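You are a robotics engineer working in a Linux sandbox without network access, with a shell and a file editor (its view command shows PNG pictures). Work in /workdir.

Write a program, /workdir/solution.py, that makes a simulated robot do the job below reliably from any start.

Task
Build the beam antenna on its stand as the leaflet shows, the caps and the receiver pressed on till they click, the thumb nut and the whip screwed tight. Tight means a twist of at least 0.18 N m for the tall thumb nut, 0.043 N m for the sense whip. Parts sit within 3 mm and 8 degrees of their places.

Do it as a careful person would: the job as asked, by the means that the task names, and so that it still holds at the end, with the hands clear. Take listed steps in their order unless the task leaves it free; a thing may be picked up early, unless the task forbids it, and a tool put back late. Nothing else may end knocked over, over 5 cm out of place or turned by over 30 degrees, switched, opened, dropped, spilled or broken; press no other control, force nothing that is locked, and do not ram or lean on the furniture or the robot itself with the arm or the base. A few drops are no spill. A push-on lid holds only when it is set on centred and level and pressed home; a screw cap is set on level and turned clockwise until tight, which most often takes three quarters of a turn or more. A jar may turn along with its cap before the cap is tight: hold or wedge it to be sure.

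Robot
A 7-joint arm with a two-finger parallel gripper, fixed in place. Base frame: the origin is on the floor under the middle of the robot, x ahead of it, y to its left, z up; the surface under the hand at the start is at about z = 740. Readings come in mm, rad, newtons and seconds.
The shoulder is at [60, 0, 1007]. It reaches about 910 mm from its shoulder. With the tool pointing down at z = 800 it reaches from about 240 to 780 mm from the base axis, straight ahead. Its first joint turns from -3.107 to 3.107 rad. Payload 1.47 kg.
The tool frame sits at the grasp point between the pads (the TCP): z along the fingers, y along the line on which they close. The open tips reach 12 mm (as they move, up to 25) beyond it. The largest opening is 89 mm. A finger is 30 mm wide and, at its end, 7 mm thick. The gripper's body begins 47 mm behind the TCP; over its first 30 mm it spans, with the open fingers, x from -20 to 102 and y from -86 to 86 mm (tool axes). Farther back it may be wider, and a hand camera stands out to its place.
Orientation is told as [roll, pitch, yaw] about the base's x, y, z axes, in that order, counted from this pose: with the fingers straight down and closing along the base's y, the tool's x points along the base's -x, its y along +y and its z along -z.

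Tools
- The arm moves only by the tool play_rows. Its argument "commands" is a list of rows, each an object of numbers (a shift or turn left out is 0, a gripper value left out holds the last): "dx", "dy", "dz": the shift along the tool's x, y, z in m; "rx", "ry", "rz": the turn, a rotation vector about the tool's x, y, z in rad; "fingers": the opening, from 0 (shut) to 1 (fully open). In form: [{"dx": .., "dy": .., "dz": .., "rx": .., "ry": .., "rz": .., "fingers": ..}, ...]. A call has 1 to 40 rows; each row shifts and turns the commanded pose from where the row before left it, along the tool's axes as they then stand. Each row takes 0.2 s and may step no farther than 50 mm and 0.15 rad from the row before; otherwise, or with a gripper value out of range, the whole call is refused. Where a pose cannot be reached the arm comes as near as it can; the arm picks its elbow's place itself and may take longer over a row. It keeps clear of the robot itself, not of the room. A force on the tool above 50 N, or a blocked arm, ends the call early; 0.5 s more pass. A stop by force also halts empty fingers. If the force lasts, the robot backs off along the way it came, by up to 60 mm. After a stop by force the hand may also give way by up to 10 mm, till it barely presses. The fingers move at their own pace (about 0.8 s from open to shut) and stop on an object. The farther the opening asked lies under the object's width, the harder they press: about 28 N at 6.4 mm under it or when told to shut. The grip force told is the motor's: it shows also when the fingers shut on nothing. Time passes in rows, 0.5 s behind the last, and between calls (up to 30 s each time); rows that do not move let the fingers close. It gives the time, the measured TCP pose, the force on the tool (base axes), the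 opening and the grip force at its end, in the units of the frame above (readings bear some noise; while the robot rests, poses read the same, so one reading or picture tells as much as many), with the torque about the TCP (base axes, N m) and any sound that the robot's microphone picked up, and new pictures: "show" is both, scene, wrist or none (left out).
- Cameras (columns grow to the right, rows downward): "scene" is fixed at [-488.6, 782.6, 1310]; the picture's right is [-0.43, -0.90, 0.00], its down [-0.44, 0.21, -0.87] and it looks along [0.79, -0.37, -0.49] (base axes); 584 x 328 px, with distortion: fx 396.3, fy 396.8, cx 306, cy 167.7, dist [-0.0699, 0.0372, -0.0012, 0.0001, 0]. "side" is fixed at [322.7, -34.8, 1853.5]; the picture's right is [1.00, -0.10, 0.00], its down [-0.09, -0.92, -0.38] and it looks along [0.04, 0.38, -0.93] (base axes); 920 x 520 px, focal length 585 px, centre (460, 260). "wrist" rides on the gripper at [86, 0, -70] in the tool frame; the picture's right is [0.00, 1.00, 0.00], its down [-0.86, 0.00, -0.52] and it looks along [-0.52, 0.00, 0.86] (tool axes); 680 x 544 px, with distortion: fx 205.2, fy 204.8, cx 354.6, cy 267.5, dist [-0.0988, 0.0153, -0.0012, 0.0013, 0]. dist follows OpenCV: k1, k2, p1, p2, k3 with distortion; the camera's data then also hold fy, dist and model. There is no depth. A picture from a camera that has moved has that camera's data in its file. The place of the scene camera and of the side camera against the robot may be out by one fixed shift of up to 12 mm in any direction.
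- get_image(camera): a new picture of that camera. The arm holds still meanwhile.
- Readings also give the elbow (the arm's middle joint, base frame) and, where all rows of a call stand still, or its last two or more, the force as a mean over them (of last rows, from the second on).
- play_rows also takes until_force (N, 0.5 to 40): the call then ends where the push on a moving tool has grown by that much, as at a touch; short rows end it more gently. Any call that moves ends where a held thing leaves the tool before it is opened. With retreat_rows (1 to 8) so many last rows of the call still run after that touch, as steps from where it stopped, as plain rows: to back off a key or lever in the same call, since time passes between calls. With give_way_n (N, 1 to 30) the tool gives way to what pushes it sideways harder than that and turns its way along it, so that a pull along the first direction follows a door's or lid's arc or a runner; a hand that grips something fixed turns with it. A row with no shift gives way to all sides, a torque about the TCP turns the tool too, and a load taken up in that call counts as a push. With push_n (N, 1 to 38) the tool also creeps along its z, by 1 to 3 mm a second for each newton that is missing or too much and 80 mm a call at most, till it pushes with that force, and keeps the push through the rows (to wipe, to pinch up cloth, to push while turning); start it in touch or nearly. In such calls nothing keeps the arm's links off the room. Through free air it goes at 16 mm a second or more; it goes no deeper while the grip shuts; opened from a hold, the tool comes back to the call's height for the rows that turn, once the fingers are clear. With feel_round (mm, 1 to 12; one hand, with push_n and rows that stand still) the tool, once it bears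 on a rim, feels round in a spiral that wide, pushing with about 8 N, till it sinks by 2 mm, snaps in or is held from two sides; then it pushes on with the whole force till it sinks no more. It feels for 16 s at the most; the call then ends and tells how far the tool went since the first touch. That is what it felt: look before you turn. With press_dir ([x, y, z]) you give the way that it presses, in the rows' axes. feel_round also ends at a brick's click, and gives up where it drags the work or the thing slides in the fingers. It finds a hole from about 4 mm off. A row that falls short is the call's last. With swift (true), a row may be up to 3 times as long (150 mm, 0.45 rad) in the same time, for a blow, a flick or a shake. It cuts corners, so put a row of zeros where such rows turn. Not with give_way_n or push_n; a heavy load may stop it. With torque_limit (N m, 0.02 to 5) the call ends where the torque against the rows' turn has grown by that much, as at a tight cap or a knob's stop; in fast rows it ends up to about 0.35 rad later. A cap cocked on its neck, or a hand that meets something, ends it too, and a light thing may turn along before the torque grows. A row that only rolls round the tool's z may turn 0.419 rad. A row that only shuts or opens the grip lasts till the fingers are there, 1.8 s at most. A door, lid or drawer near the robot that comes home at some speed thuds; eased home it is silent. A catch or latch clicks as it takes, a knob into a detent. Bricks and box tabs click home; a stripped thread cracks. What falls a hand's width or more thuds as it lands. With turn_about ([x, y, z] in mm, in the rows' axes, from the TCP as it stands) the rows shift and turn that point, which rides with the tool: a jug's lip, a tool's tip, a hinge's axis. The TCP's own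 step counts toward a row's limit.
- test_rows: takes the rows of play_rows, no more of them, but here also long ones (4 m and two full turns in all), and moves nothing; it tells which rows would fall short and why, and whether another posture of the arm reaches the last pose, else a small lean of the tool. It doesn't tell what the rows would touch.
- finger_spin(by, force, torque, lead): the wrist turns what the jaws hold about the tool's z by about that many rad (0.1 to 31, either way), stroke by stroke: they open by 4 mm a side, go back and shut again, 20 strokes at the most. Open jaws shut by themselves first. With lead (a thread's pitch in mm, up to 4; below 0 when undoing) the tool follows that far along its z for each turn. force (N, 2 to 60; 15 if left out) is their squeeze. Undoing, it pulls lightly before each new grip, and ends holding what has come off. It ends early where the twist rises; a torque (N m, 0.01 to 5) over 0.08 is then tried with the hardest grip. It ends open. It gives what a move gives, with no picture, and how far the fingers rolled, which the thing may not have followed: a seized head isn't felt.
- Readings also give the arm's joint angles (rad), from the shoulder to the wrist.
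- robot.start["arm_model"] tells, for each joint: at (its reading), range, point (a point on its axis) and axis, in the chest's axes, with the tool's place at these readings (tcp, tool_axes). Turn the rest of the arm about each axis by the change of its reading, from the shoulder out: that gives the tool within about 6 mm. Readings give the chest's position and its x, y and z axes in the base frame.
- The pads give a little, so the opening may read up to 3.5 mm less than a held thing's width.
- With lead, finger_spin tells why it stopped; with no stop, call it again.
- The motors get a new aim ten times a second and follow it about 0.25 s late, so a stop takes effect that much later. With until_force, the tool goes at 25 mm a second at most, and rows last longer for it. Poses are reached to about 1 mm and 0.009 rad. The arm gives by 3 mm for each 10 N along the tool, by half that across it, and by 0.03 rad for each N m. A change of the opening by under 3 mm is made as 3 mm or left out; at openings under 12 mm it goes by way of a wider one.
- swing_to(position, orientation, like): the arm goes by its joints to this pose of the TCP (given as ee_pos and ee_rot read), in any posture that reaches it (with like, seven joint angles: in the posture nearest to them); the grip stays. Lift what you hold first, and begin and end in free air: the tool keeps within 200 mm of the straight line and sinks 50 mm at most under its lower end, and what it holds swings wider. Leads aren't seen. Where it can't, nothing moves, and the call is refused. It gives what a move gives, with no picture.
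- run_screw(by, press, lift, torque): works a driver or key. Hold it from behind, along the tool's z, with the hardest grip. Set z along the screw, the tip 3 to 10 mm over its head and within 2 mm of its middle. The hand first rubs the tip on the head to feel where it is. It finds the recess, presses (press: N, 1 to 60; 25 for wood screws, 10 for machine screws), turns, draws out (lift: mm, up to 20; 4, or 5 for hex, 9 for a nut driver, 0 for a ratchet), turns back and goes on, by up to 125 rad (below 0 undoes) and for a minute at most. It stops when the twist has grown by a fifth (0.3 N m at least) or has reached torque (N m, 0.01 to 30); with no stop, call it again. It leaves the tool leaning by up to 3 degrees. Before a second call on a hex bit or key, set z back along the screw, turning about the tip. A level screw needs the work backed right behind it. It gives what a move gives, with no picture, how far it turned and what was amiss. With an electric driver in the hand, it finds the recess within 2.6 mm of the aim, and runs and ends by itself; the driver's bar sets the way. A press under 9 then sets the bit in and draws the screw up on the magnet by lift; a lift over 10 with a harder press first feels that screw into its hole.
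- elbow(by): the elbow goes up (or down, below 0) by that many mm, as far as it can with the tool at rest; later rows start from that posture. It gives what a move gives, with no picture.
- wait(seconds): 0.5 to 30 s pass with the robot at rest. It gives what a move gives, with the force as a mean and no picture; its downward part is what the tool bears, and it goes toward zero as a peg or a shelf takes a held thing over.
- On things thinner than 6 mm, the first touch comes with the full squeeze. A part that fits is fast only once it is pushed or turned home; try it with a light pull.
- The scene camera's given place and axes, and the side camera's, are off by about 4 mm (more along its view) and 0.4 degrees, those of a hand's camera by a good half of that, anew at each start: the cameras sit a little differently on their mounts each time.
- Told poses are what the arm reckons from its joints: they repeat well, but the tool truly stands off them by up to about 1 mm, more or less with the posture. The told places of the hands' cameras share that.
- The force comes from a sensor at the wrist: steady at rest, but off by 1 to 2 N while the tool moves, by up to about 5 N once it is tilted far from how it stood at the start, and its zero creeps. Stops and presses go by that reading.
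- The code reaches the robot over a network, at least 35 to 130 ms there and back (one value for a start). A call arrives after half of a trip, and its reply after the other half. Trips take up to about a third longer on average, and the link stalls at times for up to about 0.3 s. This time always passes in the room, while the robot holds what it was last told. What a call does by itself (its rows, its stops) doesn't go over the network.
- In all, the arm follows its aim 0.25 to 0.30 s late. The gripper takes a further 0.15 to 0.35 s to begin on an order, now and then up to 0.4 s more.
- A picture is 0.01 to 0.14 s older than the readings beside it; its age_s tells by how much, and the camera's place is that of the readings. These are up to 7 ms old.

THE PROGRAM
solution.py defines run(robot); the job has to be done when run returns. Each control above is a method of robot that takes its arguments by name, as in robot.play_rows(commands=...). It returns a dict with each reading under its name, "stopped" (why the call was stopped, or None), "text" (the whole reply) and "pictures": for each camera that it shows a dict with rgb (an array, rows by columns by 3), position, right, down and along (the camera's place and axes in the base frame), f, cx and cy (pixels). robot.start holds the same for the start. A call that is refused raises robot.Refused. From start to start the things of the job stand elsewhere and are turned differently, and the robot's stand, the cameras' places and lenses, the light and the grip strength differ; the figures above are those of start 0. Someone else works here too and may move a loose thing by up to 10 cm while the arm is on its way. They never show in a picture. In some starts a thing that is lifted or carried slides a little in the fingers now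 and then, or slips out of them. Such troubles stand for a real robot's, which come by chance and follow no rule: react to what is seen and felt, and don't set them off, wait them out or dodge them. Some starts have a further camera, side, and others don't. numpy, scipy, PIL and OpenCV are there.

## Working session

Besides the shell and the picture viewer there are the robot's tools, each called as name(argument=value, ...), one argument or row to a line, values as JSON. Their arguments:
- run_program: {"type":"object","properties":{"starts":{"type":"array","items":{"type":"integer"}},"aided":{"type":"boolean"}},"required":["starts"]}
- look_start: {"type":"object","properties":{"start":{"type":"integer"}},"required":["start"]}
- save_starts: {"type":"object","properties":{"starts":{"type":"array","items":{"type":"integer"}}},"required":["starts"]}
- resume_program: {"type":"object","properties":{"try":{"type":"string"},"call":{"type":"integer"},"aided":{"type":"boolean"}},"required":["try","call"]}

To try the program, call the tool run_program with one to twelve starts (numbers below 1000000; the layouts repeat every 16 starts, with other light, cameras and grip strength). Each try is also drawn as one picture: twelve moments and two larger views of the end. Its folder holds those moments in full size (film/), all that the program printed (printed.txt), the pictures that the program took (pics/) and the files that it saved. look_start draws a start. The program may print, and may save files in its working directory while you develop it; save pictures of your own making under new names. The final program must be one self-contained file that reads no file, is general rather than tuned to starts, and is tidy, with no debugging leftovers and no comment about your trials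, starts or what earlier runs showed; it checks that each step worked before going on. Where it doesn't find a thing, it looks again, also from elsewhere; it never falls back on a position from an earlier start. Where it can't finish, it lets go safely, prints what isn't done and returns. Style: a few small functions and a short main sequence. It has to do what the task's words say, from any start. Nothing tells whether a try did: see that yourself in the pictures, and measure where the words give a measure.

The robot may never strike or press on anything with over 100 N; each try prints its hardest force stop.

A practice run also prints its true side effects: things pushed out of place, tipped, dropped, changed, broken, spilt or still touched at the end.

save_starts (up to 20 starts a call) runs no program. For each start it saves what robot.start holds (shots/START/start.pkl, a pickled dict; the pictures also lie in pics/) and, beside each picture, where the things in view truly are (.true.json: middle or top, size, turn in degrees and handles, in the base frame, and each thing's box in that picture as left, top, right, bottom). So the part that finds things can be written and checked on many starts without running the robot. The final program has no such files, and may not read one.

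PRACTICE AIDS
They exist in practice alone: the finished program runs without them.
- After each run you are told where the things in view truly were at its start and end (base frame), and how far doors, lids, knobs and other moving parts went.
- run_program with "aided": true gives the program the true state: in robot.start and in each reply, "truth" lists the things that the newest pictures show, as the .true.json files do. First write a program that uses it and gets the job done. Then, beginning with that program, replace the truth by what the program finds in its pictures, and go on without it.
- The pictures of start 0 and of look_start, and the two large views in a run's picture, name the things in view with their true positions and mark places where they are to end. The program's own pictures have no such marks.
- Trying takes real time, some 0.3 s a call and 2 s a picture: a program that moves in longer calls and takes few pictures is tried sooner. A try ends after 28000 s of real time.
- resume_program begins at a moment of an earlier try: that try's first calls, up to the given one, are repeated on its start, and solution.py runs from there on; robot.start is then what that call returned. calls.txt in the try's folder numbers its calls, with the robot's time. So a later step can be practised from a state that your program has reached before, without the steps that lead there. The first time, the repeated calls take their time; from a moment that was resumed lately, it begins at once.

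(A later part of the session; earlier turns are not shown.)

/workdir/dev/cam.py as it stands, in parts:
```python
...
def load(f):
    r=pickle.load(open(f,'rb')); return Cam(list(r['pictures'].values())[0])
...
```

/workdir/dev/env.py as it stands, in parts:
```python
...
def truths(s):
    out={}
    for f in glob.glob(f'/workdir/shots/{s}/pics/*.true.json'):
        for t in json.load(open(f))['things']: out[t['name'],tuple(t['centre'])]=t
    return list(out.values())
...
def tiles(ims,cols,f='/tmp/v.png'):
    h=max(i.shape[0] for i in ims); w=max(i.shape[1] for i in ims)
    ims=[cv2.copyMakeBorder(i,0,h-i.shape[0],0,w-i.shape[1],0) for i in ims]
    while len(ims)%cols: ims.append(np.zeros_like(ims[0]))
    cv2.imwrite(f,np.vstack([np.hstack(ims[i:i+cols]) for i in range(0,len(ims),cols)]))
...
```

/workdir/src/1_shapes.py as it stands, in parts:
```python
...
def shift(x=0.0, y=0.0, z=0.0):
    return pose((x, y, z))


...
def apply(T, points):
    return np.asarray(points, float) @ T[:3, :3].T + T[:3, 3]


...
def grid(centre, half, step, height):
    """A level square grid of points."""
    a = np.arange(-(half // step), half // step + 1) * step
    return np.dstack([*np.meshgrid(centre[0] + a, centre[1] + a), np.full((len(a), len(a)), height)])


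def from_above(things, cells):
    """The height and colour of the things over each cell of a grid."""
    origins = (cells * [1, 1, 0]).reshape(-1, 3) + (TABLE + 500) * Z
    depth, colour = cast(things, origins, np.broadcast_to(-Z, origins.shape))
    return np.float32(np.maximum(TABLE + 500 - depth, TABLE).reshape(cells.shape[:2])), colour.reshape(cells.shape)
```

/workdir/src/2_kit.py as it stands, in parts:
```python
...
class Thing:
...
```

```bash
cd /workdir && cat src/3_vision.py
```

```text
# ---------------------------------------------------------------- seeing

SEEN = 0.25                                 # the least match that counts as seeing a thing
LOOSE = (20, 20, 0.3, 0.003, 0.003, 1)      # how unsure the place and turn of a thing on the table are


class Camera:
    """What all pictures share: how far the camera sits off its told place, and the table's colour."""

    def __init__(self):
        self.offset, self.table = np.zeros(6), None

    def balance(self, views):
        """Takes the commonest colour in the middle of the arm's reach for the table's."""
        cells = grid((0, 0), 650, 10, TABLE).reshape(-1, 3)
        cells = cells[(abs(norm(cells[:, :2], axis=1) - 530) < 120) & (abs(bearing(cells.T) - 20) < 40)]
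        pixels = [(view, view.project(cells)) for view in views]
        self.table = np.median(np.vstack([view.colours(uv[uv[:, 0] > 0, None])[:, 0] for view, uv in pixels
                                          if uv.max() > 0]), axis=0)
        for view in views:
            view.balance()


class View:
    """A picture of the wrist camera."""

    def __init__(self, camera, reply):
        picture = reply['pictures']['wrist']
        self.camera, self.lens = camera, np.array(picture['dist'])
        axes = Rotation.from_matrix(np.c_[picture['right'], picture['down'], picture['along']]).as_matrix()
        self.told = pose(picture['position'], axes)
        self.focal, self.middle = np.array([picture['f'], picture['fy']]), np.array([picture['cx'], picture['cy']])
        solids = [Solid(b - 1.8 * Z, 0.25 if i < 6 else UNKNOWN) for i, b in enumerate(hand_boxes(reply['opening'])[:9])]
        self.hand = Thing(Kind('hand', solids), tool_pose(reply))
        self.image = picture['rgb'].astype(np.float32)
        if camera.table is not None:
            self.balance()

    def balance(self):
        """Turns the colours into multiples of the table's, whatever the exposure."""
        self.image /= self.camera.table
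        small = cv2.resize(self.image, None, fx=1 / 8, fy=1 / 8, interpolation=cv2.INTER_AREA)
        gain = small.mean(2)
        plain = (np.ptp(small, axis=2) < 0.04 * gain) & (abs(gain - 1) < 0.3)
        self.image /= np.median(gain[plain]) if plain.mean() > 0.05 else 1

    @property
    def T(self):
        return self.told @ pose(self.camera.offset[:3], Rotation.from_rotvec(self.camera.offset[3:]).as_matrix())

    def project(self, points):
        """Pixel places of points; those out of sight come out at -1."""
        c = apply(inv(self.T), points)
        x, y = (c[:, :2] / np.maximum(c[:, 2:], 1e-3)).T
        r, (k1, k2, p1, p2, k3) = x * x + y * y, self.lens
        g = 1 + r * (k1 + r * (k2 + r * k3))
        uv = np.c_[x * g + 2 * p1 * x * y + p2 * (r + 2 * x * x), y * g + p1 * (r + 2 * y * y) + 2 * p2 * x * y]
        uv = uv * self.focal + self.middle
        seen = (r < 3.6) & (uv > 6).all(1) & (uv < np.array(self.image.shape[1::-1]) * [1, 0.78] - 6).all(1)
        return np.where(seen[:, None], uv, -1)

    def colours(self, uv):
        uv = uv.astype(np.float32)
        return cv2.remap(self.image, uv[..., 0], uv[..., 1], cv2.INTER_CUBIC)

    def trace(self, points, things):
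        """The colour expected in the direction of each point, and how far behind the point it lies."""
        eye = self.T[:3, 3]
        distance = norm(points - eye, axis=1)
        depth, colour = cast([*things, self.hand], eye, (points - eye) / distance[:, None])
        return colour, depth - distance


def edge_points(thing, view):
    """Points every few pixels along the edges of a thing that face the view: places, directions and weights."""
    eye = apply(inv(thing.T), view.T[:3, 3])
    edges, faces = np.vstack([s.edges for s in thing.solids]), np.vstack([s.faces for s in thing.solids])
    facing = np.einsum('ijk,ik->ij', faces, eye - edges[:, 0]) > 0
    sharp = (faces[:, 0] * faces[:, 1]).sum(1) < 0.8
    edges = edges[(facing[:, 0] != facing[:, 1]) | (facing[:, 0] & sharp)]
    along, sight = edges[:, 1] - edges[:, 0], edges.mean(1) - eye
    length = norm(np.cross(along, sight), axis=1) / (sight ** 2).sum(1) * view.focal[0] / 2.5
    counts = np.clip(length.round(), 1, 80).astype(int)
    share, i = np.concatenate([(np.arange(n) + 0.5) / n for n in counts]), np.repeat(np.arange(len(edges)), counts)
    return apply(thing.T, edges[i, 0] + share[:, None] * along[i]), along[i] @ thing.T[:3, :3].T, (length / counts)[i]


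class Outline:
    """The edge points of a thing that a view should show, with the colours on their two sides."""

    def __init__(self, thing, view, others, focus=None):
        points, along, weight = edge_points(thing, view)
        sight = points - view.T[:3, 3]
        across = np.cross(sight, along)
        across *= (norm(sight, axis=1) / view.focal[0] / (norm(across, axis=1) + 1e-9))[:, None]
        keep = (view.project(points + 2 * across)[:, 0] > 0) & (view.project(points - 2 * across)[:, 0] > 0)
        keep &= (weight > 0.05) & (focus is None or norm(points - focus, axis=1) < 90)
        points, along, across, weight = points[keep], along[keep], across[keep], weight[keep]
        colours, behind = view.trace(np.vstack([points, points - across, points + across]), [thing, *others])
        shade = 1 - 0.35 * np.exp(-abs(behind) / 50) * (colours == 1).all(1)
        sides = (colours * shade[:, None]).reshape(3, -1, 3)[1:]
        keep = (behind[:len(points)] > -0.5) & (norm(sides[1] - sides[0], axis=1) > 0.15)
        self.view, self.points, self.sides, self.weight = view, points[keep], sides[:, keep], weight[keep]
        self.uv = view.project(self.points)
        slopes = np.dstack([view.project(self.points + 0.01 * axis) - self.uv for axis in (X, Y, Z)]) / 0.01
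        normal = np.einsum('ijk,ik->ij', slopes, along[keep])[:, ::-1] * [1, -1]
        self.normal = normal / (norm(normal, axis=1) * np.sign(np.einsum('ij,ijk,ik->i', normal, slopes, across[keep])))[:, None]
        self.slope = np.einsum('ij,ijk->ik', self.normal, slopes)

    def profiles(self, steps):
        return self.view.colours(self.uv[:, None] + np.asarray(steps)[:, None] * self.normal[:, None])

    def misses(self, reach):
        """How many pixels off each point the real edge lies, and how much that finding is worth."""
        steps = np.arange(-reach - 1.5, reach + 1.6, 0.5)
        change = self.sides[1] - self.sides[0]
        level = np.einsum('ijk,ik->ij', self.profiles(steps), change / norm(change, axis=1)[:, None])
        rise, steps = level[:, 4:] - level[:, :-4], steps[2:-2]
        k = (rise * (1 - 0.4 * (steps / (reach + 0.5)) ** 2))[:, 1:-1].argmax(1) + 1
        a, b, c = (rise[np.arange(len(k)), k + j] for j in (-1, 0, 1))
        miss = steps[k] + 0.25 * np.clip((a - c) / np.minimum(a - 2 * b + c, -1e-6), -2, 2)
        return miss, self.weight * np.clip(b / 0.3, 0, 1) * (b > 0.12 * norm(change, axis=1)) / (1 + (4 * miss / reach) ** 2)

    def agreement(self):
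        """How well the colours beside each point match those expected, from about 0 to 1."""
        real = self.profiles((-1.3, 1.3)).swapaxes(0, 1)
        a, b = real[1] - real[0], self.sides[1] - self.sides[0]
        alike = np.exp(-((real.mean(0) - self.sides.mean(0)) ** 2).sum(1) / 0.5)
        return alike * 2 * (a * b).sum(1) / (a * a + b * b).sum(1)


def outlines(thing, views, others, focus=None):
    others = [other for other in others if other is not thing]
    found = [Outline(thing, view, others, focus) for view in views]
    return [outline for outline in found if len(outline.points) > 4]


def best_views(thing, views, others):
    """The few views that show the most of a thing."""
    shown = sorted(outlines(thing, views, others), key=lambda outline: -outline.weight.sum())
    return [outline.view for outline in shown[:3] if outline.weight.sum() > 0.5 * shown[0].weight.sum()]


def equations(outline, centre, reach):
    """Normal equations for a small motion of the thing about centre, and for one of the camera on its mount."""
    miss, weight = outline.misses(reach)
    eye, g = outline.view.T, outline.slope
    J = np.c_[g, np.cross(outline.points - centre, g), -g @ eye[:3, :3], -np.cross(outline.points - eye[:3, 3], g) @ eye[:3, :3]]
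    return J.T @ (J * weight[:, None]) / 0.5, J.T @ (weight * miss) / 0.5


def nudge(thing, step, centre):
    thing.T = pose(centre + step[:3], Rotation.from_rotvec(step[3:]).as_matrix()) @ pose(-centre) @ thing.T


def match(thing, views, others, focus=None):
    """How well the views show the thing where it is thought to be, from about 0 to 1."""
    shown = outlines(thing, views, others, focus)
    return sum(o.agreement() @ o.weight for o in shown) / (sum(o.weight.sum() for o in shown) + 2)


def fit(thing, views, others, doubt=LOOSE, axes=np.eye(3), reaches=(6, 3, 2, 2), focus=None):
    """Moves the thing till its edges lie on those in the views; doubt is told along the given axes."""
    frame = np.kron(np.eye(2), axes)
    prior, moved = frame @ np.diag(np.array(doubt) ** -2.0) @ frame.T, np.zeros(6)
    for reach in reaches:
        centre = apply(thing.T, thing.solids[0].centre) if focus is None else focus
        H, g = prior, -prior @ moved
        for outline in outlines(thing, views, others, focus):
            a, b = equations(outline, centre, reach)
            H, g = H + a[:6, :6], g + b[:6]
        step = np.linalg.solve(H, g)
        nudge(thing, step, centre)
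        moved += step
    return match(thing, views, others, focus)


def calibrate(views, things=(), reaches=(3, 2, 2, 2), fingers=True):
    """Finds how the camera sits on its mount: from the fingers, and from things that several views show."""
    camera, n = views[0].camera, 6 * len(things)
    prior = np.r_[np.tile(LOOSE, len(things)), 4, 4, 4, 0.004, 0.004, 0.004] ** -2.0
    moved = np.r_[np.zeros(n), camera.offset]
    for reach in reaches:
        H, g = np.diag(prior), -prior * moved
        for view in views if fingers else ():
            a, b = equations(Outline(view.hand, view, []), view.hand.T[:3, 3], reach)
            H[n:, n:] += a[6:, 6:] / len(views)
            g[n:] += b[6:] / len(views)
        for k, thing in enumerate(things):
            i = np.r_[6 * k:6 * k + 6, n:n + 6]
            for outline in outlines(thing, [view for view in views if apart(view.T, thing.T) < 500], things):
                a, b = equations(outline, thing.T[:3, 3], reach)
                H[np.ix_(i, i)] += a
                g[i] += b
        step = np.linalg.solve(H, g)
        moved += step
        camera.offset = moved[n:].copy()
        for k, thing in enumerate(things):
            nudge(thing, step[6 * k:6 * k + 6], thing.T[:3, 3].copy())


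def likeness(picture, colour):
    """How like a colour each pixel is, from 0 to 1."""
    grey, hue = picture.mean(2), colour - colour.mean()
    tint = picture - grey[..., None]
    if norm(hue) < 0.1:
        return np.clip(1.5 * (grey - 1) / (colour.mean() - 1) - 0.4, 0, 1) * np.exp(-(norm(tint, axis=2) / 0.2) ** 2)
    share = tint @ hue / norm(hue)
    return np.clip(1.5 * share / norm(hue), 0, 1) * np.exp(40 * (share / (norm(tint, axis=2) + 1e-6) - 1))


def template(thing, radius):
    """A kernel that rewards a thing's main colour where it should be, and faults it just around."""
    height, colours = from_above([thing], grid((0, 0), radius + 15, 3, TABLE))
    low = height < TABLE + 65
    body = np.uint8(low & (likeness(colours, thing.solids[0].colour) > 0.5))
    gap = cv2.distanceTransform(1 - body, cv2.DIST_L2, 3)
    rim = low & (gap > np.where(height > TABLE, 0, 1.5)) & (gap < 4.5)
    return np.float32(body / body.sum() - rim / rim.sum())


class Map:
    """The views put together into one picture of the table from above, with the known things left out."""

    def __init__(self, views, centre, half, known):
        self.views, self.known, self.cells = views, list(known), grid(centre, half, 3, TABLE + 11)
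        points, size, total, weights = self.cells.reshape(-1, 3), self.cells.shape[:2], 1e-3, 1e-3
        for view in views:
            uv, expected = view.project(points), np.ones(points.shape)
            seen = uv[:, 0] > 0
            expected[seen], behind = view.trace(points[seen], known)
            seen[seen] = behind > 0
            colours, expected = view.colours(uv.reshape(*size, 2)), expected.reshape(*size, 3)
            colours[(expected != 1).any(2) & (norm(colours - expected, axis=2) < 0.25)] = 1
            inside = np.clip(cv2.distanceTransform(np.uint8(seen.reshape(size)), cv2.DIST_L2, 3) / 8, 0, 1) ** 4
            weight = (inside * (400 / norm(self.cells - view.T[:3, 3], axis=2)) ** 5)[..., None]
            total, weights = total + weight * colours, weights + weight
        self.picture = total / weights
        bare = (np.ptp(self.picture, axis=2) < 0.06) & (abs(self.picture.mean(2) - 1) < 0.2) & (weights[..., 0] > 0.01)
        self.on_table = cv2.blur(np.float32(bare), (61, 61)) > 0.2

    def guesses(self, kind, rest, count):
        """The likeliest places for a kind in one way of lying, each with its poses that look alike from above."""
        corners = apply(rest, Thing(kind, rest).corners)
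        low = corners[corners[:, 2] < 65, :2]
        centred, radius = shift(*-(low.min(0) + low.max(0)) / 2, TABLE) @ rest, norm(np.ptp(low, axis=0)) / 2
        angles = np.linspace(0, 180, int(radius / 2.5) + 1, endpoint=False)
        like = likeness(self.picture, kind.solids[0].colour).astype(np.float32)
        scores = [cv2.filter2D(like, -1, template(Thing(kind, turn(Z, a) @ centred), radius)) for a in angles]
        angle, score = angles[np.argmax(scores, axis=0)], np.max(scores, axis=0) * self.on_table
        for _ in range(count):
            v, u = np.unravel_index(score.argmax(), score.shape)
            if score[v, u] > 0.15:
                yield score[v, u], [shift(*self.cells[v, u, :2]) @ turn(Z, angle[v, u] + 360 * k / kind.turns) @ centred
                                    for k in range(kind.turns)]
            cv2.circle(score, (int(u), int(v)), int(np.clip(radius / 4, 6, 15)), 0, -1)

    def find(self, kind, count=1):
        """Up to count things of a kind that the views bear out; they are known from then on."""
        rated, found = [], []
        for rest in kind.rests:
            for score, poses in self.guesses(kind, rest, count + 2):
                things = [Thing(kind, T) for T in poses]
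                views = best_views(things[0], self.views, self.known)
                matches = [fit(thing, views, self.known, reaches=(6, 3, 2)) for thing in things]
                rated.append((max(matches) * min(score / 0.5, 1), things[np.argmax(matches)]))
                rated[-1][1].info = (round(float(score), 2), np.round(matches, 2), [r is rest for r in kind.rests].index(True))
        for score, thing in sorted(rated, key=lambda r: -r[0]):
            thing.score = score
            if score > SEEN and len(found) < count and all(apart(thing.T, other.T) > 15 for other in self.known):
                found.append(thing)
                self.known.append(thing)
        self.rated = rated
        return found
```

```bash
cd /workdir && cat dev/env.py dev/t_find.py dev/base.py dev/x.py dev/ik.py dev/kin.py; cat /tmp/all.sh /tmp/sum.py
```

```text
import sys,glob,time,pickle,json,os
os.environ['OMP_NUM_THREADS']='1'; os.environ['OPENBLAS_NUM_THREADS']='1'
for f in sorted(glob.glob('/workdir/src/*.py')): exec(compile(open(f).read(),f,'exec'))
np.set_printoptions(precision=2,suppress=True,linewidth=170); cv2.setNumThreads(1)
if 'tool_pose' not in globals():
    def tool_pose(reply): return pose(reply['ee_pos'],Rotation.from_euler('xyz',reply['ee_rot']).as_matrix()@np.diag([-1.,1,-1]))
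def truths(s):
    out={}
    for f in glob.glob(f'/workdir/shots/{s}/pics/*.true.json'):
        for t in json.load(open(f))['things']: out[t['name'],tuple(t['centre'])]=t
    return list(out.values())
def middle(th): return apply(th.T,(th.corners.min(0)+th.corners.max(0))/2)
def tiles(ims,cols,f='/tmp/v.png'):
    h=max(i.shape[0] for i in ims); w=max(i.shape[1] for i in ims)
    ims=[cv2.copyMakeBorder(i,0,h-i.shape[0],0,w-i.shape[1],0) for i in ims]
    while len(ims)%cols: ims.append(np.zeros_like(ims[0]))
    cv2.imwrite(f,np.vstack([np.hstack(ims[i:i+cols]) for i in range(0,len(ims),cols)]))
def over(view,things,others=(),size=400,half=None,text='',at=None,focus=None):
    os_=[o for t in things for o in outlines(t,[view],[*things,*others],focus)]
    uv=np.vstack([o.uv for o in os_]) if os_ else np.array([[340.,260]])
    c=(uv.min(0)+uv.max(0))/2 if at is None else view.project(np.array([at]))[0]
    half=half or max(np.ptp(uv,axis=0).max()/2+8,20); k=size/2/half
    M=np.array([[k,0,size/2-c[0]*k],[0,k,size/2-c[1]*k]])
    im=cv2.warpAffine((np.clip(view.image[:,:,::-1]*0.55,0,1)**0.8*255).astype(np.uint8),M,(size,size),flags=cv2.INTER_CUBIC)
    for o in os_:
        for u,a in zip(o.uv,o.agreement()): cv2.circle(im,tuple((M@np.r_[u,1]).round().astype(int)),1,(0,255,255) if a>0.4 else (0,0,255),-1)
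    cv2.putText(im,text,(4,14),0,0.45,(255,255,0),1)
    return im
exec(open('/workdir/dev/env.py').read())
for s in map(int,sys.argv[1:]):
    d=pickle.load(open(f'/workdir/data/survey{s}.pkl','rb'))[1:]
    t0=time.time(); cam=Camera(); views=[View(cam,r) for r in d]; cam.balance(views); print('== start',s,cam.table)
    calibrate(views,reaches=(12,8,4,2)); print('fingers',cam.offset*[1,1,1,100,100,100])
    tr=truths(s); known=[]
    for group in ([STAND,BOOM,HOLDER],[LEAFLET],[*ELEMENTS,RECEIVER,CAP,NUT,WHIP]):
        m=Map(views,(400,100),800,known)
        for kind in group:
            t=time.time(); f=m.find(kind,6 if kind is CAP else 1)
            key=kind.name.split()[0]
            errs=[min([norm((middle(th)-x['centre'])[:2]) for x in tr if key in x['name']],default=-1) for th in f]
            rest=sorted([round(r[0],2) for r in m.rated if all(apart(r[1].T,o.T)>30 for o in f)],reverse=True)[:2]
            print(f'{key:9s} {time.time()-t:4.1f}s n={len(f)} err',np.array(errs),'score',np.array([th.score for th in f]),'next',np.array(rest),f[0].info if f else [(round(float(r[0]),2),r[1].info[0]) for r in m.rated])
        known=m.known
    calibrate(views,[k for k in known if k.kind not in (LEAFLET,RECEIVER)],fingers=False); print('offset',cam.offset*[1,1,1,100,100,100],'total',time.time()-t0)
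    pickle.dump([(k.kind.name,k.T) for k in known],open(f'/workdir/data/found{s}.pkl','wb')); pickle.dump(cam.offset,open(f'/workdir/data/offset{s}.pkl','wb'))
    tiles([over(min(views,key=lambda v:apart(v.T,k.T@shift(0,0,0))+(1e3 if not outlines(k,[v],known) else 0)),[k],known,330,text=k.kind.name) for k in known],6,f'/tmp/f{s}.png')
import numpy as np, cv2, pickle
from scipy.spatial.transform import Rotation as Rot
R0 = np.diag([-1.0, 1.0, -1.0])
def rot(v): return Rot.from_rotvec(np.asarray(v,float)).as_matrix()
def R_of(rpy): return Rot.from_euler('xyz', rpy).as_matrix() @ R0
def rpy_of(R): return Rot.from_matrix(R @ R0).as_euler('xyz')
def down(yaw, pitch=0.0, roll=0.0): return R_of([roll, pitch, yaw])
class Arm:
    def __init__(s, robot):
        s.r = robot; s.take(robot.start); s.p, s.R = s.mp.copy(), s.mR.copy(); s.n=0; s.log=[]
    def take(s, rep):
        s.rep = rep; s.mp = np.array(rep['ee_pos'], float); s.mR = R_of(rep['ee_rot']); return rep
    def rows(s, p, R, step=45, ang=0.14, fingers=None):
        p=np.asarray(p,float)
        rv = Rot.from_matrix(s.R.T @ R).as_rotvec()
        n = int(max(1, np.ceil(np.linalg.norm(p - s.p) / step), np.ceil(np.linalg.norm(rv) / ang)))
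        out = []
        for i in range(n):
            d = (s.R @ rot(rv * i / n)).T @ (p - s.p) / n / 1000
            row = dict(zip(('dx', 'dy', 'dz', 'rx', 'ry', 'rz'), map(float, (*d, *(rv / n)))))
            if fingers is not None: row['fingers'] = fingers
            out.append(row)
        return out
    def move(s, p, R=None, step=45, ang=0.14, fingers=None, **kw):
        R = s.R if R is None else R
        rows = s.rows(p, R, step, ang, fingers)
        for i in range(0, len(rows), 40):
            rep = s.take(s.r.play_rows(commands=rows[i:i + 40], **kw))
        s.p, s.R = np.asarray(p, float), R
        if rep['stopped']: s.p=s.mp.copy()
        if getattr(s,'verbose',0): print('move', np.round(p,1), np.round(s.mp-p,1), np.round(Rot.from_matrix(s.mR@R.T).as_rotvec(),4), rep['stopped'], rep['force'], rep['joint angles'], rep['time_s'])
        return rep
    def swing(s,p,R,like=None):
        kw={} if like is None else dict(like=list(map(float,like)))
        rep=s.take(s.r.swing_to(position=list(map(float,p)),orientation=list(map(float,rpy_of(R))),**kw))
        s.p, s.R = np.asarray(p, float), R
        print('swing', np.round(p,1), np.round(s.mp-p,1), np.round(Rot.from_matrix(s.mR@R.T).as_rotvec(),4), rep['stopped'], rep['force'], rep['joint angles'], rep['time_s'])
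        return rep
    def shot(s, name, cam='wrist'):
        rep = s.r.get_image(camera=cam)
        pickle.dump(rep, open(name + '.pkl', 'wb'))
        return rep
def u(a): return np.array([np.cos(np.radians(a)),np.sin(np.radians(a)),0])
def tool(z,x):
    z=np.array(z,float); z/=np.linalg.norm(z); y=np.cross(z,x); y/=np.linalg.norm(y); return np.c_[np.cross(y,z),y,z]
EZ=np.array([0,0,1.])
def tipz(o): return 12+np.sqrt(55**2-(35.465-(89-o)/2)**2)-42.04
def say(tag,rep): print(tag,'|',' | '.join(l for l in rep['text'].split('\n') if not l.startswith(('chest','elbow','joint','truth'))))
def grip(a,mm): return a.take(a.r.play_rows(commands=[{'fingers':float(mm/89)}]))
def goto(a,k,p,R):
    q=k.ik(np.array(p,float),R,0.06); rep=a.swing(p,R,q); return rep
def settle(a,p,R,n=2):
    for i in range(n):
        a.p,a.R=a.mp.copy(),a.mR.copy(); a.move(p,R)
def brief(tag,rep): print(tag,rep['time_s'],rep['ee_pos'],rep['ee_rot'],'F',rep.get('mean force',rep['force']),'T',rep['torque'],'o',rep['opening'],rep['finger_force'],[l[:60] for l in rep['text'].split('\n') if ':' not in l or l.split(':')[0] not in ('time_s','ee_pos','ee_rot','force','mean force','torque','opening','finger_force','joint angles','elbow','chest position','chest axes')and not l.startswith('joints allow')])
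def truth(a,name,near=None,cam='wrist'):
    rep=a.r.get_image(camera=cam)
    c=[t for t in rep.get('truth',[]) if name in t['name']]
    if near is not None: c.sort(key=lambda t:np.linalg.norm(np.array(t['centre'])[:2]-np.array(near)[:2]))
    print('   truth',name,[(t['centre'],t['yaw'],t['tilt']) for t in c[:1]])
    return c[0] if c else None
def still(a,n=2,**kw): return a.take(a.r.play_rows(commands=[{}]*n,**kw))
def sync(a): a.p,a.R=a.mp.copy(),a.mR.copy()
def rotz(d): return rot([0,0,np.radians(d)])
ST=np.array([522.7,39.3,740.])
def tilted(axis_az,th):
    # tool on the +axis side, camera high
    h=u(axis_az); th=np.radians(th)
    return tool(-np.sin(th)*h-np.cos(th)*EZ, EZ)
def level(az,al): return tool(u(az)*np.cos(np.radians(al))-EZ*np.sin(np.radians(al)),u(az+90))
def high(p,R):
    q,W=postures(np.array(p,float),R); return q[W[:,2].argmax()]
SHOULDER = np.array([60.0, 0, 1007])
LO = np.array([-3.05, -2.02, -3.05, -0.05, -3.05, -1.65, -3.05]); HI = np.array([3.05, 2.05, 3.05, 3.15, 3.05, 3.1, 3.05])
def postures(p, R):
    def solve(q7):
        e = np.cos(q7)[:, None] * R[:, 0] - np.sin(q7)[:, None] * R[:, 1]
        axis6 = np.cross(e, R[:, 2]); W = p - 246.8 * R[:, 2] - 76 * e - SHOULDER
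        q1, r = np.arctan2(W[:, 1], W[:, 0]), np.hypot(W[:, 0], W[:, 1])
        c = ((W * W).sum(1) - 297.67 ** 2 - 351.16 ** 2) / (2 * 297.67 * 351.16)
        bend = np.arccos(np.clip(c, -1, 1))
        q2 = np.arctan2(r, W[:, 2]) - np.arctan2(351.16 * np.sin(bend), 297.67 + 351.16 * np.cos(bend)) - 0.1773
        b = q2 + bend + 0.3998
        f = np.c_[np.sin(b) * np.cos(q1), np.sin(b) * np.sin(q1), np.cos(b)]; n = np.c_[-np.sin(q1), np.cos(q1), 0 * q1]
        q5 = np.arctan2((np.cross(n, axis6) * f).sum(1), (n * axis6).sum(1))
        q6 = np.arctan2((np.cross(f, R[:, 2]) * axis6).sum(1), f @ R[:, 2])
        return np.c_[q1, q2, 0 * q1, bend + 0.3998, q5, q6, q7], (axis6 * f).sum(1), W + SHOULDER
    t = np.linspace(-3.05, 3.05, 123); g = solve(t)[1]; i = np.nonzero(g[:-1] * g[1:] <= 0)[0]
    q, g, W = solve(t[i] + 0.05 * g[i] / (g[i] - g[i + 1] + 1e-12))
    return q, W
class Kin:
    def __init__(s, start):
        m = start['arm_model']
        C = np.array(start['chest axes'], float).T; c = np.array(start['chest position'], float)
        s.at = np.array(m['at']); s.lo, s.hi = np.array(m['range']).T
        s.pt = np.array(m['point']) @ C.T + c
        s.ax = np.array(m['axis']) @ C.T; s.ax /= np.linalg.norm(s.ax, axis=1)[:, None]
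        s.tcp = C @ m['tcp'] + c; s.Rt = C @ np.array(m['tool_axes']).T
    def fk(s, q):
        R, t, pts, axs = np.eye(3), np.zeros(3), [], []
        for a, p, Rj in zip(s.ax, s.pt, Rot.from_rotvec(s.ax * (q - s.at)[:, None]).as_matrix()):
            pts.append(R @ p + t); axs.append(R @ a)
            t = t + R @ (p - Rj @ p); R = R @ Rj
        return R @ s.tcp + t, R @ s.Rt, np.array(pts), np.array(axs)
    def ik(s, p, R, margin=0.12):
        best = None
        b = np.arctan2(p[1]-s.pt[0][1], p[0]-s.pt[0][0])
        for q7 in (-2.1, 0, 2.1):
            q = np.array([b, 0.2, 0, 1.6, 0, 1.2, q7])
            for it in range(60):
                fp, fR, pts, axs = s.fk(q)
                e = np.r_[(p - fp) / 300, Rot.from_matrix(R @ fR.T).as_rotvec()]
                J = np.vstack([np.cross(axs, fp - pts).T / 300, axs.T])
                Ji = J.T @ np.linalg.inv(J @ J.T + 1e-3 * np.eye(6))
                dq = Ji @ e + (it < 45) * (np.eye(7) - Ji @ J) @ (-0.5 * q * [0, 0, 1, 0, 0.1, 0, 0])
                q = np.clip(q + dq * min(1, 0.4 / np.abs(dq).max()), s.lo + margin, s.hi - margin)
            if np.linalg.norm(e) < 2e-3:
                cost = q[2] ** 2 + 0.1 * q[4] ** 2 + 0.02 * q[6] ** 2
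                if best is None or cost < best[0]: best = cost, q
        return None if best is None else best[1]
cd /workdir; (python3 dev/t_find.py 0 2 4 6 8 10 12 14 > /tmp/a.txt &  python3 dev/t_find.py 1 3 5 7 9 11 13 15 > /tmp/b.txt; wait); python3 /tmp/sum.py
import re,collections
t=open('/tmp/a.txt').read()+open('/tmp/b.txt').read()
for blk in sorted(t.split('== start ')[1:],key=lambda b:int(b.split()[0])):
    L=blk.strip().split('\n'); out=[]
    for l in L[2:-1]:
        m=re.match(r'(\w+).*n=(\d) err \[(.*?)\] score \[(.*?)\] next \[(.*?)\]',l)
        e,sc,nx=[[float(x) for x in m[i].split()] for i in (3,4,5)]
        out.append(f"{m[1][:3]}:"+(f"{min(sc)*100:.0f}" if sc else 'X')+f"/{max(nx,default=0)*100:.0f}"+(f"!{max(e):.0f}" if e and max(e)>4 else '')+(f"(n{m[2]})" if m[1]=='cap' and m[2]!='6' else ''))
    print(L[0].split()[0].rjust(2),' '.join(out)); print('    ',L[1],L[-1][:60])
```

```bash
cd /workdir && for i in 7 8 9 10 13 15 16 17; do echo "#### e$i"; cat dev/e$i.py; done; ls runs; python3 - <<'E'
import pickle,json
d=pickle.load(open('data/survey1.pkl','rb'))
print({k:(v if k not in('pictures','text','arm_model') else '...') for k,v in d[0].items()})
print(d[0]['arm_model'])
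print(d[1]['text'])
print({k:(v if k!='rgb' else v.shape) for k,v in d[1]['pictures']['wrist'].items()})
E
```

```text
#### e7
def run(robot):
    a = Arm(robot); k = Kin(robot.start)
    a.move(a.p+[0,0,60]); grip(a,42)
    az=99; ax=u(az)*np.cos(0.2)+EZ*np.sin(0.2); c=np.array([421,130,751.2]); head=c+12*ax
    R=tilted(az,45); g=head-R@[-8,0,tipz(25)-8]
    goto(a,k,g+[0,0,80],R); a.move(g+[0,0,15],R); truth(a,'nut')
    brief('touch',a.move(g-[0,0,6],R,step=3,until_force=4)); print(g)
    sync(a); brief('still',still(a)); a.move(a.p+[0,0,2],R); brief('grip',grip(a,0)); truth(a,'nut')
    P=a.mp.copy(); rel_o=R.T@(c-17.5*ax-P); rel_ax=R.T@ax
    brief('lift',a.move(a.p+[0,0,70],R,step=20)); truth(a,'nut')
    Q=rot(np.cross(ax,EZ)/np.linalg.norm(np.cross(ax,EZ))*np.arccos(ax[2])); R2=Q@R
    spot=np.array([380,170,740.]); g2=spot-R2@rel_o
    brief('turn',a.move(g2+[0,0,50],R2)); truth(a,'nut'); a.move(g2+[0,0,8],R2)
    brief('set',a.move(g2-[0,0,4],R2,step=3,until_force=3)); print(g2); truth(a,'nut')
    sync(a); grip(a,42); a.move(a.p+[0,0,70],R2); truth(a,'nut')
#### e8
def run(robot):
    a = Arm(robot); k = Kin(robot.start)
    R=tool(-EZ,u(20)); g=np.array([380.2,169.3,788])
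    goto(a,k,g+[0,0,80],R); a.move(g+[0,0,20],R,fingers=0.48); a.move(g,R); brief('grip',grip(a,0)); truth(a,'nut')
    brief('lift',a.move(g+[0,0,110],R,step=20))
    g=ST+[0,0,66+48]; a.move(g+[0,0,45],R); a.move(g+[0,0,14],R); truth(a,'nut')
    brief('down',a.move(g,R,step=3,until_force=4)); truth(a,'nut'); sync(a)
    brief('feel',still(a,3,push_n=6,feel_round=4)); truth(a,'nut')
    for i in range(3):
        rep=a.take(robot.finger_spin(by=12.0,force=25,torque=0.25,lead=1.0)); brief('spin',rep); truth(a,'nut')
        if 'twist' in rep['text'] and i>=1: break
#### e9
def run(robot):
    a = Arm(robot); k = Kin(robot.start)
    R=tool(-EZ,a.R[:,0]); a.move(ST+[0,0,66+48],R); brief('centre',a.rep); print(a.rep['joint angles'])
    for i in range(2):
        rep=a.take(robot.finger_spin(by=12.0,force=25,torque=0.25,lead=1.0)); print(rep['text']); truth(a,'nut')
    sync(a); a.move(a.p+[0,0,60],tool(-EZ,a.R[:,0])); truth(a,'boom')
    # element
    for name,x,near in (('orange',-44,[388,-24]),('green',110,[549,-103])):
        c,yaw={'orange':([387.7,-24.9],-1.1),'green':([548.3,-103],-63.4)}[name]
        R=tool(-EZ,u(yaw+90 if name=='green' else yaw-90)); g=np.r_[c,740+3+25]
        if name=='green': R=tool(-EZ,u(yaw-90+180)); g=np.r_[c,740+3+25]
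        grip(a,40); goto(a,k,g+[0,0,130],R); a.move(g+[0,0,15],R); brief('down',a.move(g,R,step=5,until_force=5)); brief('grip',grip(a,0))
        brief('lift',a.move(g+[0,0,120],R,step=20)); truth(a,name)
        R=tool(-EZ,u(0)); g=ST+x*u(-90)+[0,0,66+28]+([0,0,0] if name=='orange' else [1.5,1.0,0])
        a.move(g+[0,0,54],R); a.move(g+[0,0,26],R); truth(a,name)
        brief('down',a.move(g-[0,0,3],R,step=3,until_force=5)); truth(a,name); sync(a)
        if a.mp[2]>g[2]+2: brief('feel',still(a,3,push_n=8,feel_round=4)); truth(a,name)
        sync(a); grip(a,36); a.move(a.p+[0,0,70],R); truth(a,name)
#### e10
def run(robot):
    a = Arm(robot); k = Kin(robot.start)
    R=tool(-EZ,u(30)); g=np.array([448,281.2,740+4+25])
    grip(a,36); goto(a,k,g+[0,0,130],R); a.move(g+[0,0,20],R); t=truth(a,'cap',g); g[:2]=t['centre'][:2]; a.move(g+[0,0,20],R)
    brief('down',a.move(g,R,step=5,until_force=5)); brief('grip',grip(a,0))
    brief('lift',a.move(g+[0,0,120],R,step=20)); truth(a,'cap',g)
    R=tool(-EZ,u(0)); g=ST-44*u(-90)+[0,0,80+29]
    a.move(g+[0,0,50],R); a.move(g+[0,0,14],R)
    brief('down',a.move(g-[0,0,3],R,step=3,until_force=3)); truth(a,'cap',g); sync(a)
    for i in range(14):
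        a.move(a.p-[0,0,0.7],R); rep=a.rep; brief('press',rep)
        if rep['force'][2]>25: break
    truth(a,'cap',g); sync(a); grip(a,30); a.move(a.p+[0,0,50],R); truth(a,'cap',g)
#### e13
def run(robot):
    a = Arm(robot); k = Kin(robot.start)
    ez=u(-37.9); ex=u(52.1); Ro=np.c_[ex,np.cross(ez,ex),ez]; o=np.array([471,527.9,756.])
    R=tilted(-37.9,55); c=o+14*ez; g=c-R@[-6,0,tipz(44)-8]
    grip(a,62); goto(a,k,g+[0,0,150],R); a.move(g+[0,0,30],R); truth(a,'receiver')
    brief('down',a.move(g,R,step=5,until_force=4)); brief('grip',grip(a,0))
    rel_o=R.T@(o-a.mp); rel=R.T@Ro
    brief('lift',a.move(a.p+[0,0,100],R,step=20)); truth(a,'receiver')
    Rg=np.c_[u(-91.1),u(-1.1),EZ]; R2=Rg@rel.T; g2=np.array([342.9,90.6,740])-204*u(-91.1)+[0,0,26]-R2@rel_o
    goto(a,k,g2+[0,0,70],R2); a.move(g2+[0,0,12],R2); truth(a,'receiver')
    brief('set',a.move(g2-[0,0,4],R2,step=3,until_force=4)); print(g2); truth(a,'receiver')
    for i in range(26):
        f=np.array(a.rep['force'])
        d=np.array([np.clip(0.15*(f[0]+0.5),-.4,.4),np.clip(0.15*(f[1]+0.3),-.4,.4),-0.7])
        rep=a.move(a.p+d); print(rep['ee_pos'],rep['force'],'heard' in rep['text'])
        if 'heard' in rep['text'] or f[2]>32: break
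    brief('end',rep);truth(a,'receiver')
#### e15
def run(robot):
    a = Arm(robot); k = Kin(robot.start); sync(a)
    grip(a,62); a.move(a.p-60*a.R[:,2]); a.move(a.p+[0,0,100]); truth(a,'receiver')
    R=level(-10,12); p=np.array([400,200,950.]); a.swing(p,R,high(p,R))
    for o,al in ((72,12),(72,25),(30,25)):
        R=level(-10,al); grip(a,o); a.move([400,200,840],R); brief('touch %d %d'%(o,al),a.move([400,200,760],R,step=5,until_force=4)); a.move([400,200,840],R)
    R=level(-10,12); grip(a,72)
    g=ST-(204-13)*u(-90)+[0,0,77]-(tipz(56)+1)*R[:,2]
    a.swing(g-50*R[:,2],R,high(g,R)); a.shot('pre'); brief('in',a.move(g,R,step=5,until_force=3)); a.shot('in'); a.shot('in_sc','scene'); print(g,a.rep['joint angles'])
    brief('squeeze',grip(a,0)); truth(a,'receiver'); truth(a,'boom'); a.shot('sq')
    grip(a,72); a.move(g-50*R[:,2],R); truth(a,'receiver'); truth(a,'boom')
#### e16
def go(a,p,R):
    q,W=postures(np.array(p,float),R); ok=(q>LO).all(1)&(q<HI).all(1); print(q[ok].round(2)); return a.swing(p,R,q[ok][W[ok][:,2].argmax()])
def run(robot):
    a = Arm(robot); sync(a)
    a.move(a.p+[0,0,150]); grip(a,30)
    ax=np.array([-0.93,0.36,-0.08]); ax/=np.linalg.norm(ax); o=np.array([329.4,352.3,749.75]); c=o+42*ax
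    R=tilted(159,52); corner=R@[-15.4,0,tipz(10)]; g=np.r_[c[:2],741.2]-corner; print(g)
    go(a,g+[0,0,150],R); a.move(g+[0,0,15],R); truth(a,'whip')
    brief('touch',a.move(g-[0,0,6],R,step=3,until_force=3)); a.move(a.p+[0,0,1.5],R); brief('grip',grip(a,0)); truth(a,'whip'); a.shot('g')
    P=a.mp.copy(); rel_o=R.T@(o-P); print(rel_o)
    brief('lift',a.move(a.p+[0,0,90],R,step=20)); truth(a,'whip')
    Q=rot(np.cross(ax,EZ)/np.linalg.norm(np.cross(ax,EZ))*np.arccos(ax[2])); R2=Q@R
    spot=np.array([360,340,740.]); g2=spot-R2@rel_o
    go(a,g2+[0,0,70],R2); truth(a,'whip'); a.move(g2+[0,0,8],R2); a.shot('h')
    brief('set',a.move(g2-[0,0,4],R2,step=3,until_force=3)); print(g2); truth(a,'whip')
    grip(a,30); a.move(a.p+[0,0,90],R2); t=truth(a,'whip')
    R=tool(-EZ,u(20)); g=np.r_[t['centre'][:2],740+34+25]
    go(a,g+[0,0,80],R); a.move(g,R); brief('grip',grip(a,0)); truth(a,'whip')
    brief('lift',a.move(g+[0,0,140],R,step=20))
    g=ST-213*u(-90)+[0,0,108+34+25]; a.move(g+[0,0,35],R); a.move(g+[0,0,12],R); truth(a,'whip'); a.shot('w')
    brief('down',a.move(g-[0,0,6],R,step=3,until_force=2.5)); truth(a,'whip'); a.shot('w2')
#### e17
def run(robot):
    a = Arm(robot); sync(a); p0=a.p.copy()
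    for i in range(5):
        rep=a.take(robot.finger_spin(by=9.0,force=20,torque=0.075,lead=1.0)); brief('spin',rep); truth(a,'whip')
        sync(a); a.move(np.r_[p0[:2],a.p[2]],tool(-EZ,a.R[:,0]))
        if 'twist' in rep['text']: break
    truth(a,'boom')
    rep=a.take(robot.finger_spin(by=3.0,force=20,torque=0.075,lead=1.0)); brief('spin',rep); truth(a,'whip')
    sync(a); a.move(a.p+[0,0,60]); truth(a,'boom'); a.shot('end')
002_start14
003_start1
004_start1
005_start1
006_start1
007_start1
008_start0
008_start1
008_start2
008_start3
008_start4
008_start5
008_start6
008_start7
009_start10
009_start11
009_start12
009_start13
009_start14
009_start15
009_start8
009_start9
010_start1
011_start1
012_start1
013_start1
014_start1
015_start1
016_start1
017_start1
018_start1
019_start1
020_start1
021_start1
022_start1
023_start1
024_start1
025_start1
026_start1
{'stopped': None, 'text': '...', 'time_s': 0.0, 'ee_pos': [438.4, -250.9, 1069.2], 'ee_rot': [0.0, 0.0, 0.002], 'force': [0.0, 0.0, 0.0], 'torque': [0.0, 0.0, 0.0], 'opening': 88.7, 'finger_force': 0.0, 'joint angles': [-0.63, -0.086, 0.042, 1.843, 0.003, 1.384, 2.552], 'elbow': [83.1, -14.0, 1303.0], 'chest position': [0.1, 0.1, 1007.1], 'chest axes': [[1.0, -0.0004, 0.0], [0.0004, 1.0, 0.0], [0.0, 0.0, 1.0]], 'pictures': '...', 'arm_model': '...'}
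{'at': [-0.62919, -0.08517, 0.04224, 1.8422, 0.00332, 1.38474, 2.55237], 'range': [[-3.05433, 3.05433], [-2.02458, 2.05949], [-3.05433, 3.05433], [-0.05236, 3.15905], [-3.05433, 3.05433], [-1.65806, 3.10669], [-3.05433, 3.05433]], 'point': [[60.0, 0.0, 0.0], [60.0, 0.0, 0.0], [39.8, 14.7, 291.9], [83.4, -14.3, 296.4], [375.6, -208.7, 309.1], [375.6, -208.7, 309.1], [438.8, -250.8, 212.1]], 'axis': [[0.0, 0.0, 1.0], [0.5886, 0.8085, 0.0], [-0.0688, 0.0501, 0.9964], [0.554, 0.8325, -0.0036], [0.8177, -0.545, -0.1852], [0.5545, 0.8322, -0.0003], [-0.0003, -0.0001, -1.0]], 'slides': [False, False, False, False, False, False, False], 'tcp': [438.7, -250.8, 62.3], 'tool_axes': [[-1.0, -0.0015, 0.0003], [-0.0015, 1.0, -0.0001], [-0.0003, -0.0001, -1.0]]}
time_s: 3.7
ee_pos: [304.3, -424.4, 1010.0]
ee_rot: [0.0, 0.199, 2.093]
force: [0.2, 0.3, 0.4]
torque: [-0.02, 0.03, -0.01]
opening: 88.7
finger_force: 0.0
joint angles: [-1.044, -0.105, -0.003, 2.089, -0.002, 0.956, 0.002]
elbow: [71.0, -18.8, 1304.1]
chest position: [0.1, 0.1, 1007.1]
chest axes: [[1.0, 0.0, 0.0], [0.0, 1.0, 0.0], [0.0, 0.0, 1.0]]
{'position': array([ 339.7, -485.7, 1097. ]), 'right': array([-0.8671, -0.4981,  0.0011]), 'down': array([-0.4684,  0.8162,  0.3384]), 'along': array([-0.1694,  0.2929, -0.941 ]), 'f': 205.2, 'cx': 354.6, 'cy': 267.5, 'fy': 204.8, 'dist': array([-0.0988,  0.0153, -0.0012,  0.0013,  0.    ]), 'model': 'radial', 'age_s': 0.103, 'rgb': (544, 680, 3)}
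```

```bash
cd /workdir && cat > /tmp/lay.py <<'E'
exec(open('/workdir/dev/env.py').read())
from PIL import Image
ims=[]
for s in range(16):
    k=pickle.load(open(f'/workdir/data/found{s}.pkl','rb'))
    kinds={x.name:x for x in [STAND,BOOM,HOLDER,LEAFLET,*ELEMENTS,RECEIVER,CAP,NUT,WHIP]}
    th=[Thing(kinds[n],T) for n,T in k]+[Thing(ROBOT,shift(60,0,TABLE))]
    st=th[0]
    cells=grid((400,150),560,2.5,TABLE)
    h,c=from_above(th,cells)
    im=np.clip(np.nan_to_num(c,nan=0.2)*130,0,255).astype(np.uint8)[::-1,:,::-1].copy()
    def px(p): return (int((p[0]-cells[0,0,0])/2.5),int(im.shape[0]-1-(p[1]-cells[0,0,1])/2.5))
    for r in (240,780): cv2.circle(im,px((0,0)),int(r/2.5),(0,200,200),1)
    a,b=apply(st.T,[(-232,0,0),(232,0,0)]); cv2.line(im,px(a),px(b),(255,0,255),1)
    for t in truths(s):
        if 'leaflet' in t['name']: cv2.circle(im,px(t['centre']),6,(255,255,255),1); print(s,t['centre'],t.get('yaw'),t.get('size'))
    cv2.putText(im,str(s),(5,20),0,0.7,(0,0,0),2); ims.append(im)
tiles(ims,4,'/tmp/v.png')
E
python3 /tmp/lay.py
```

```text
(no output)
```

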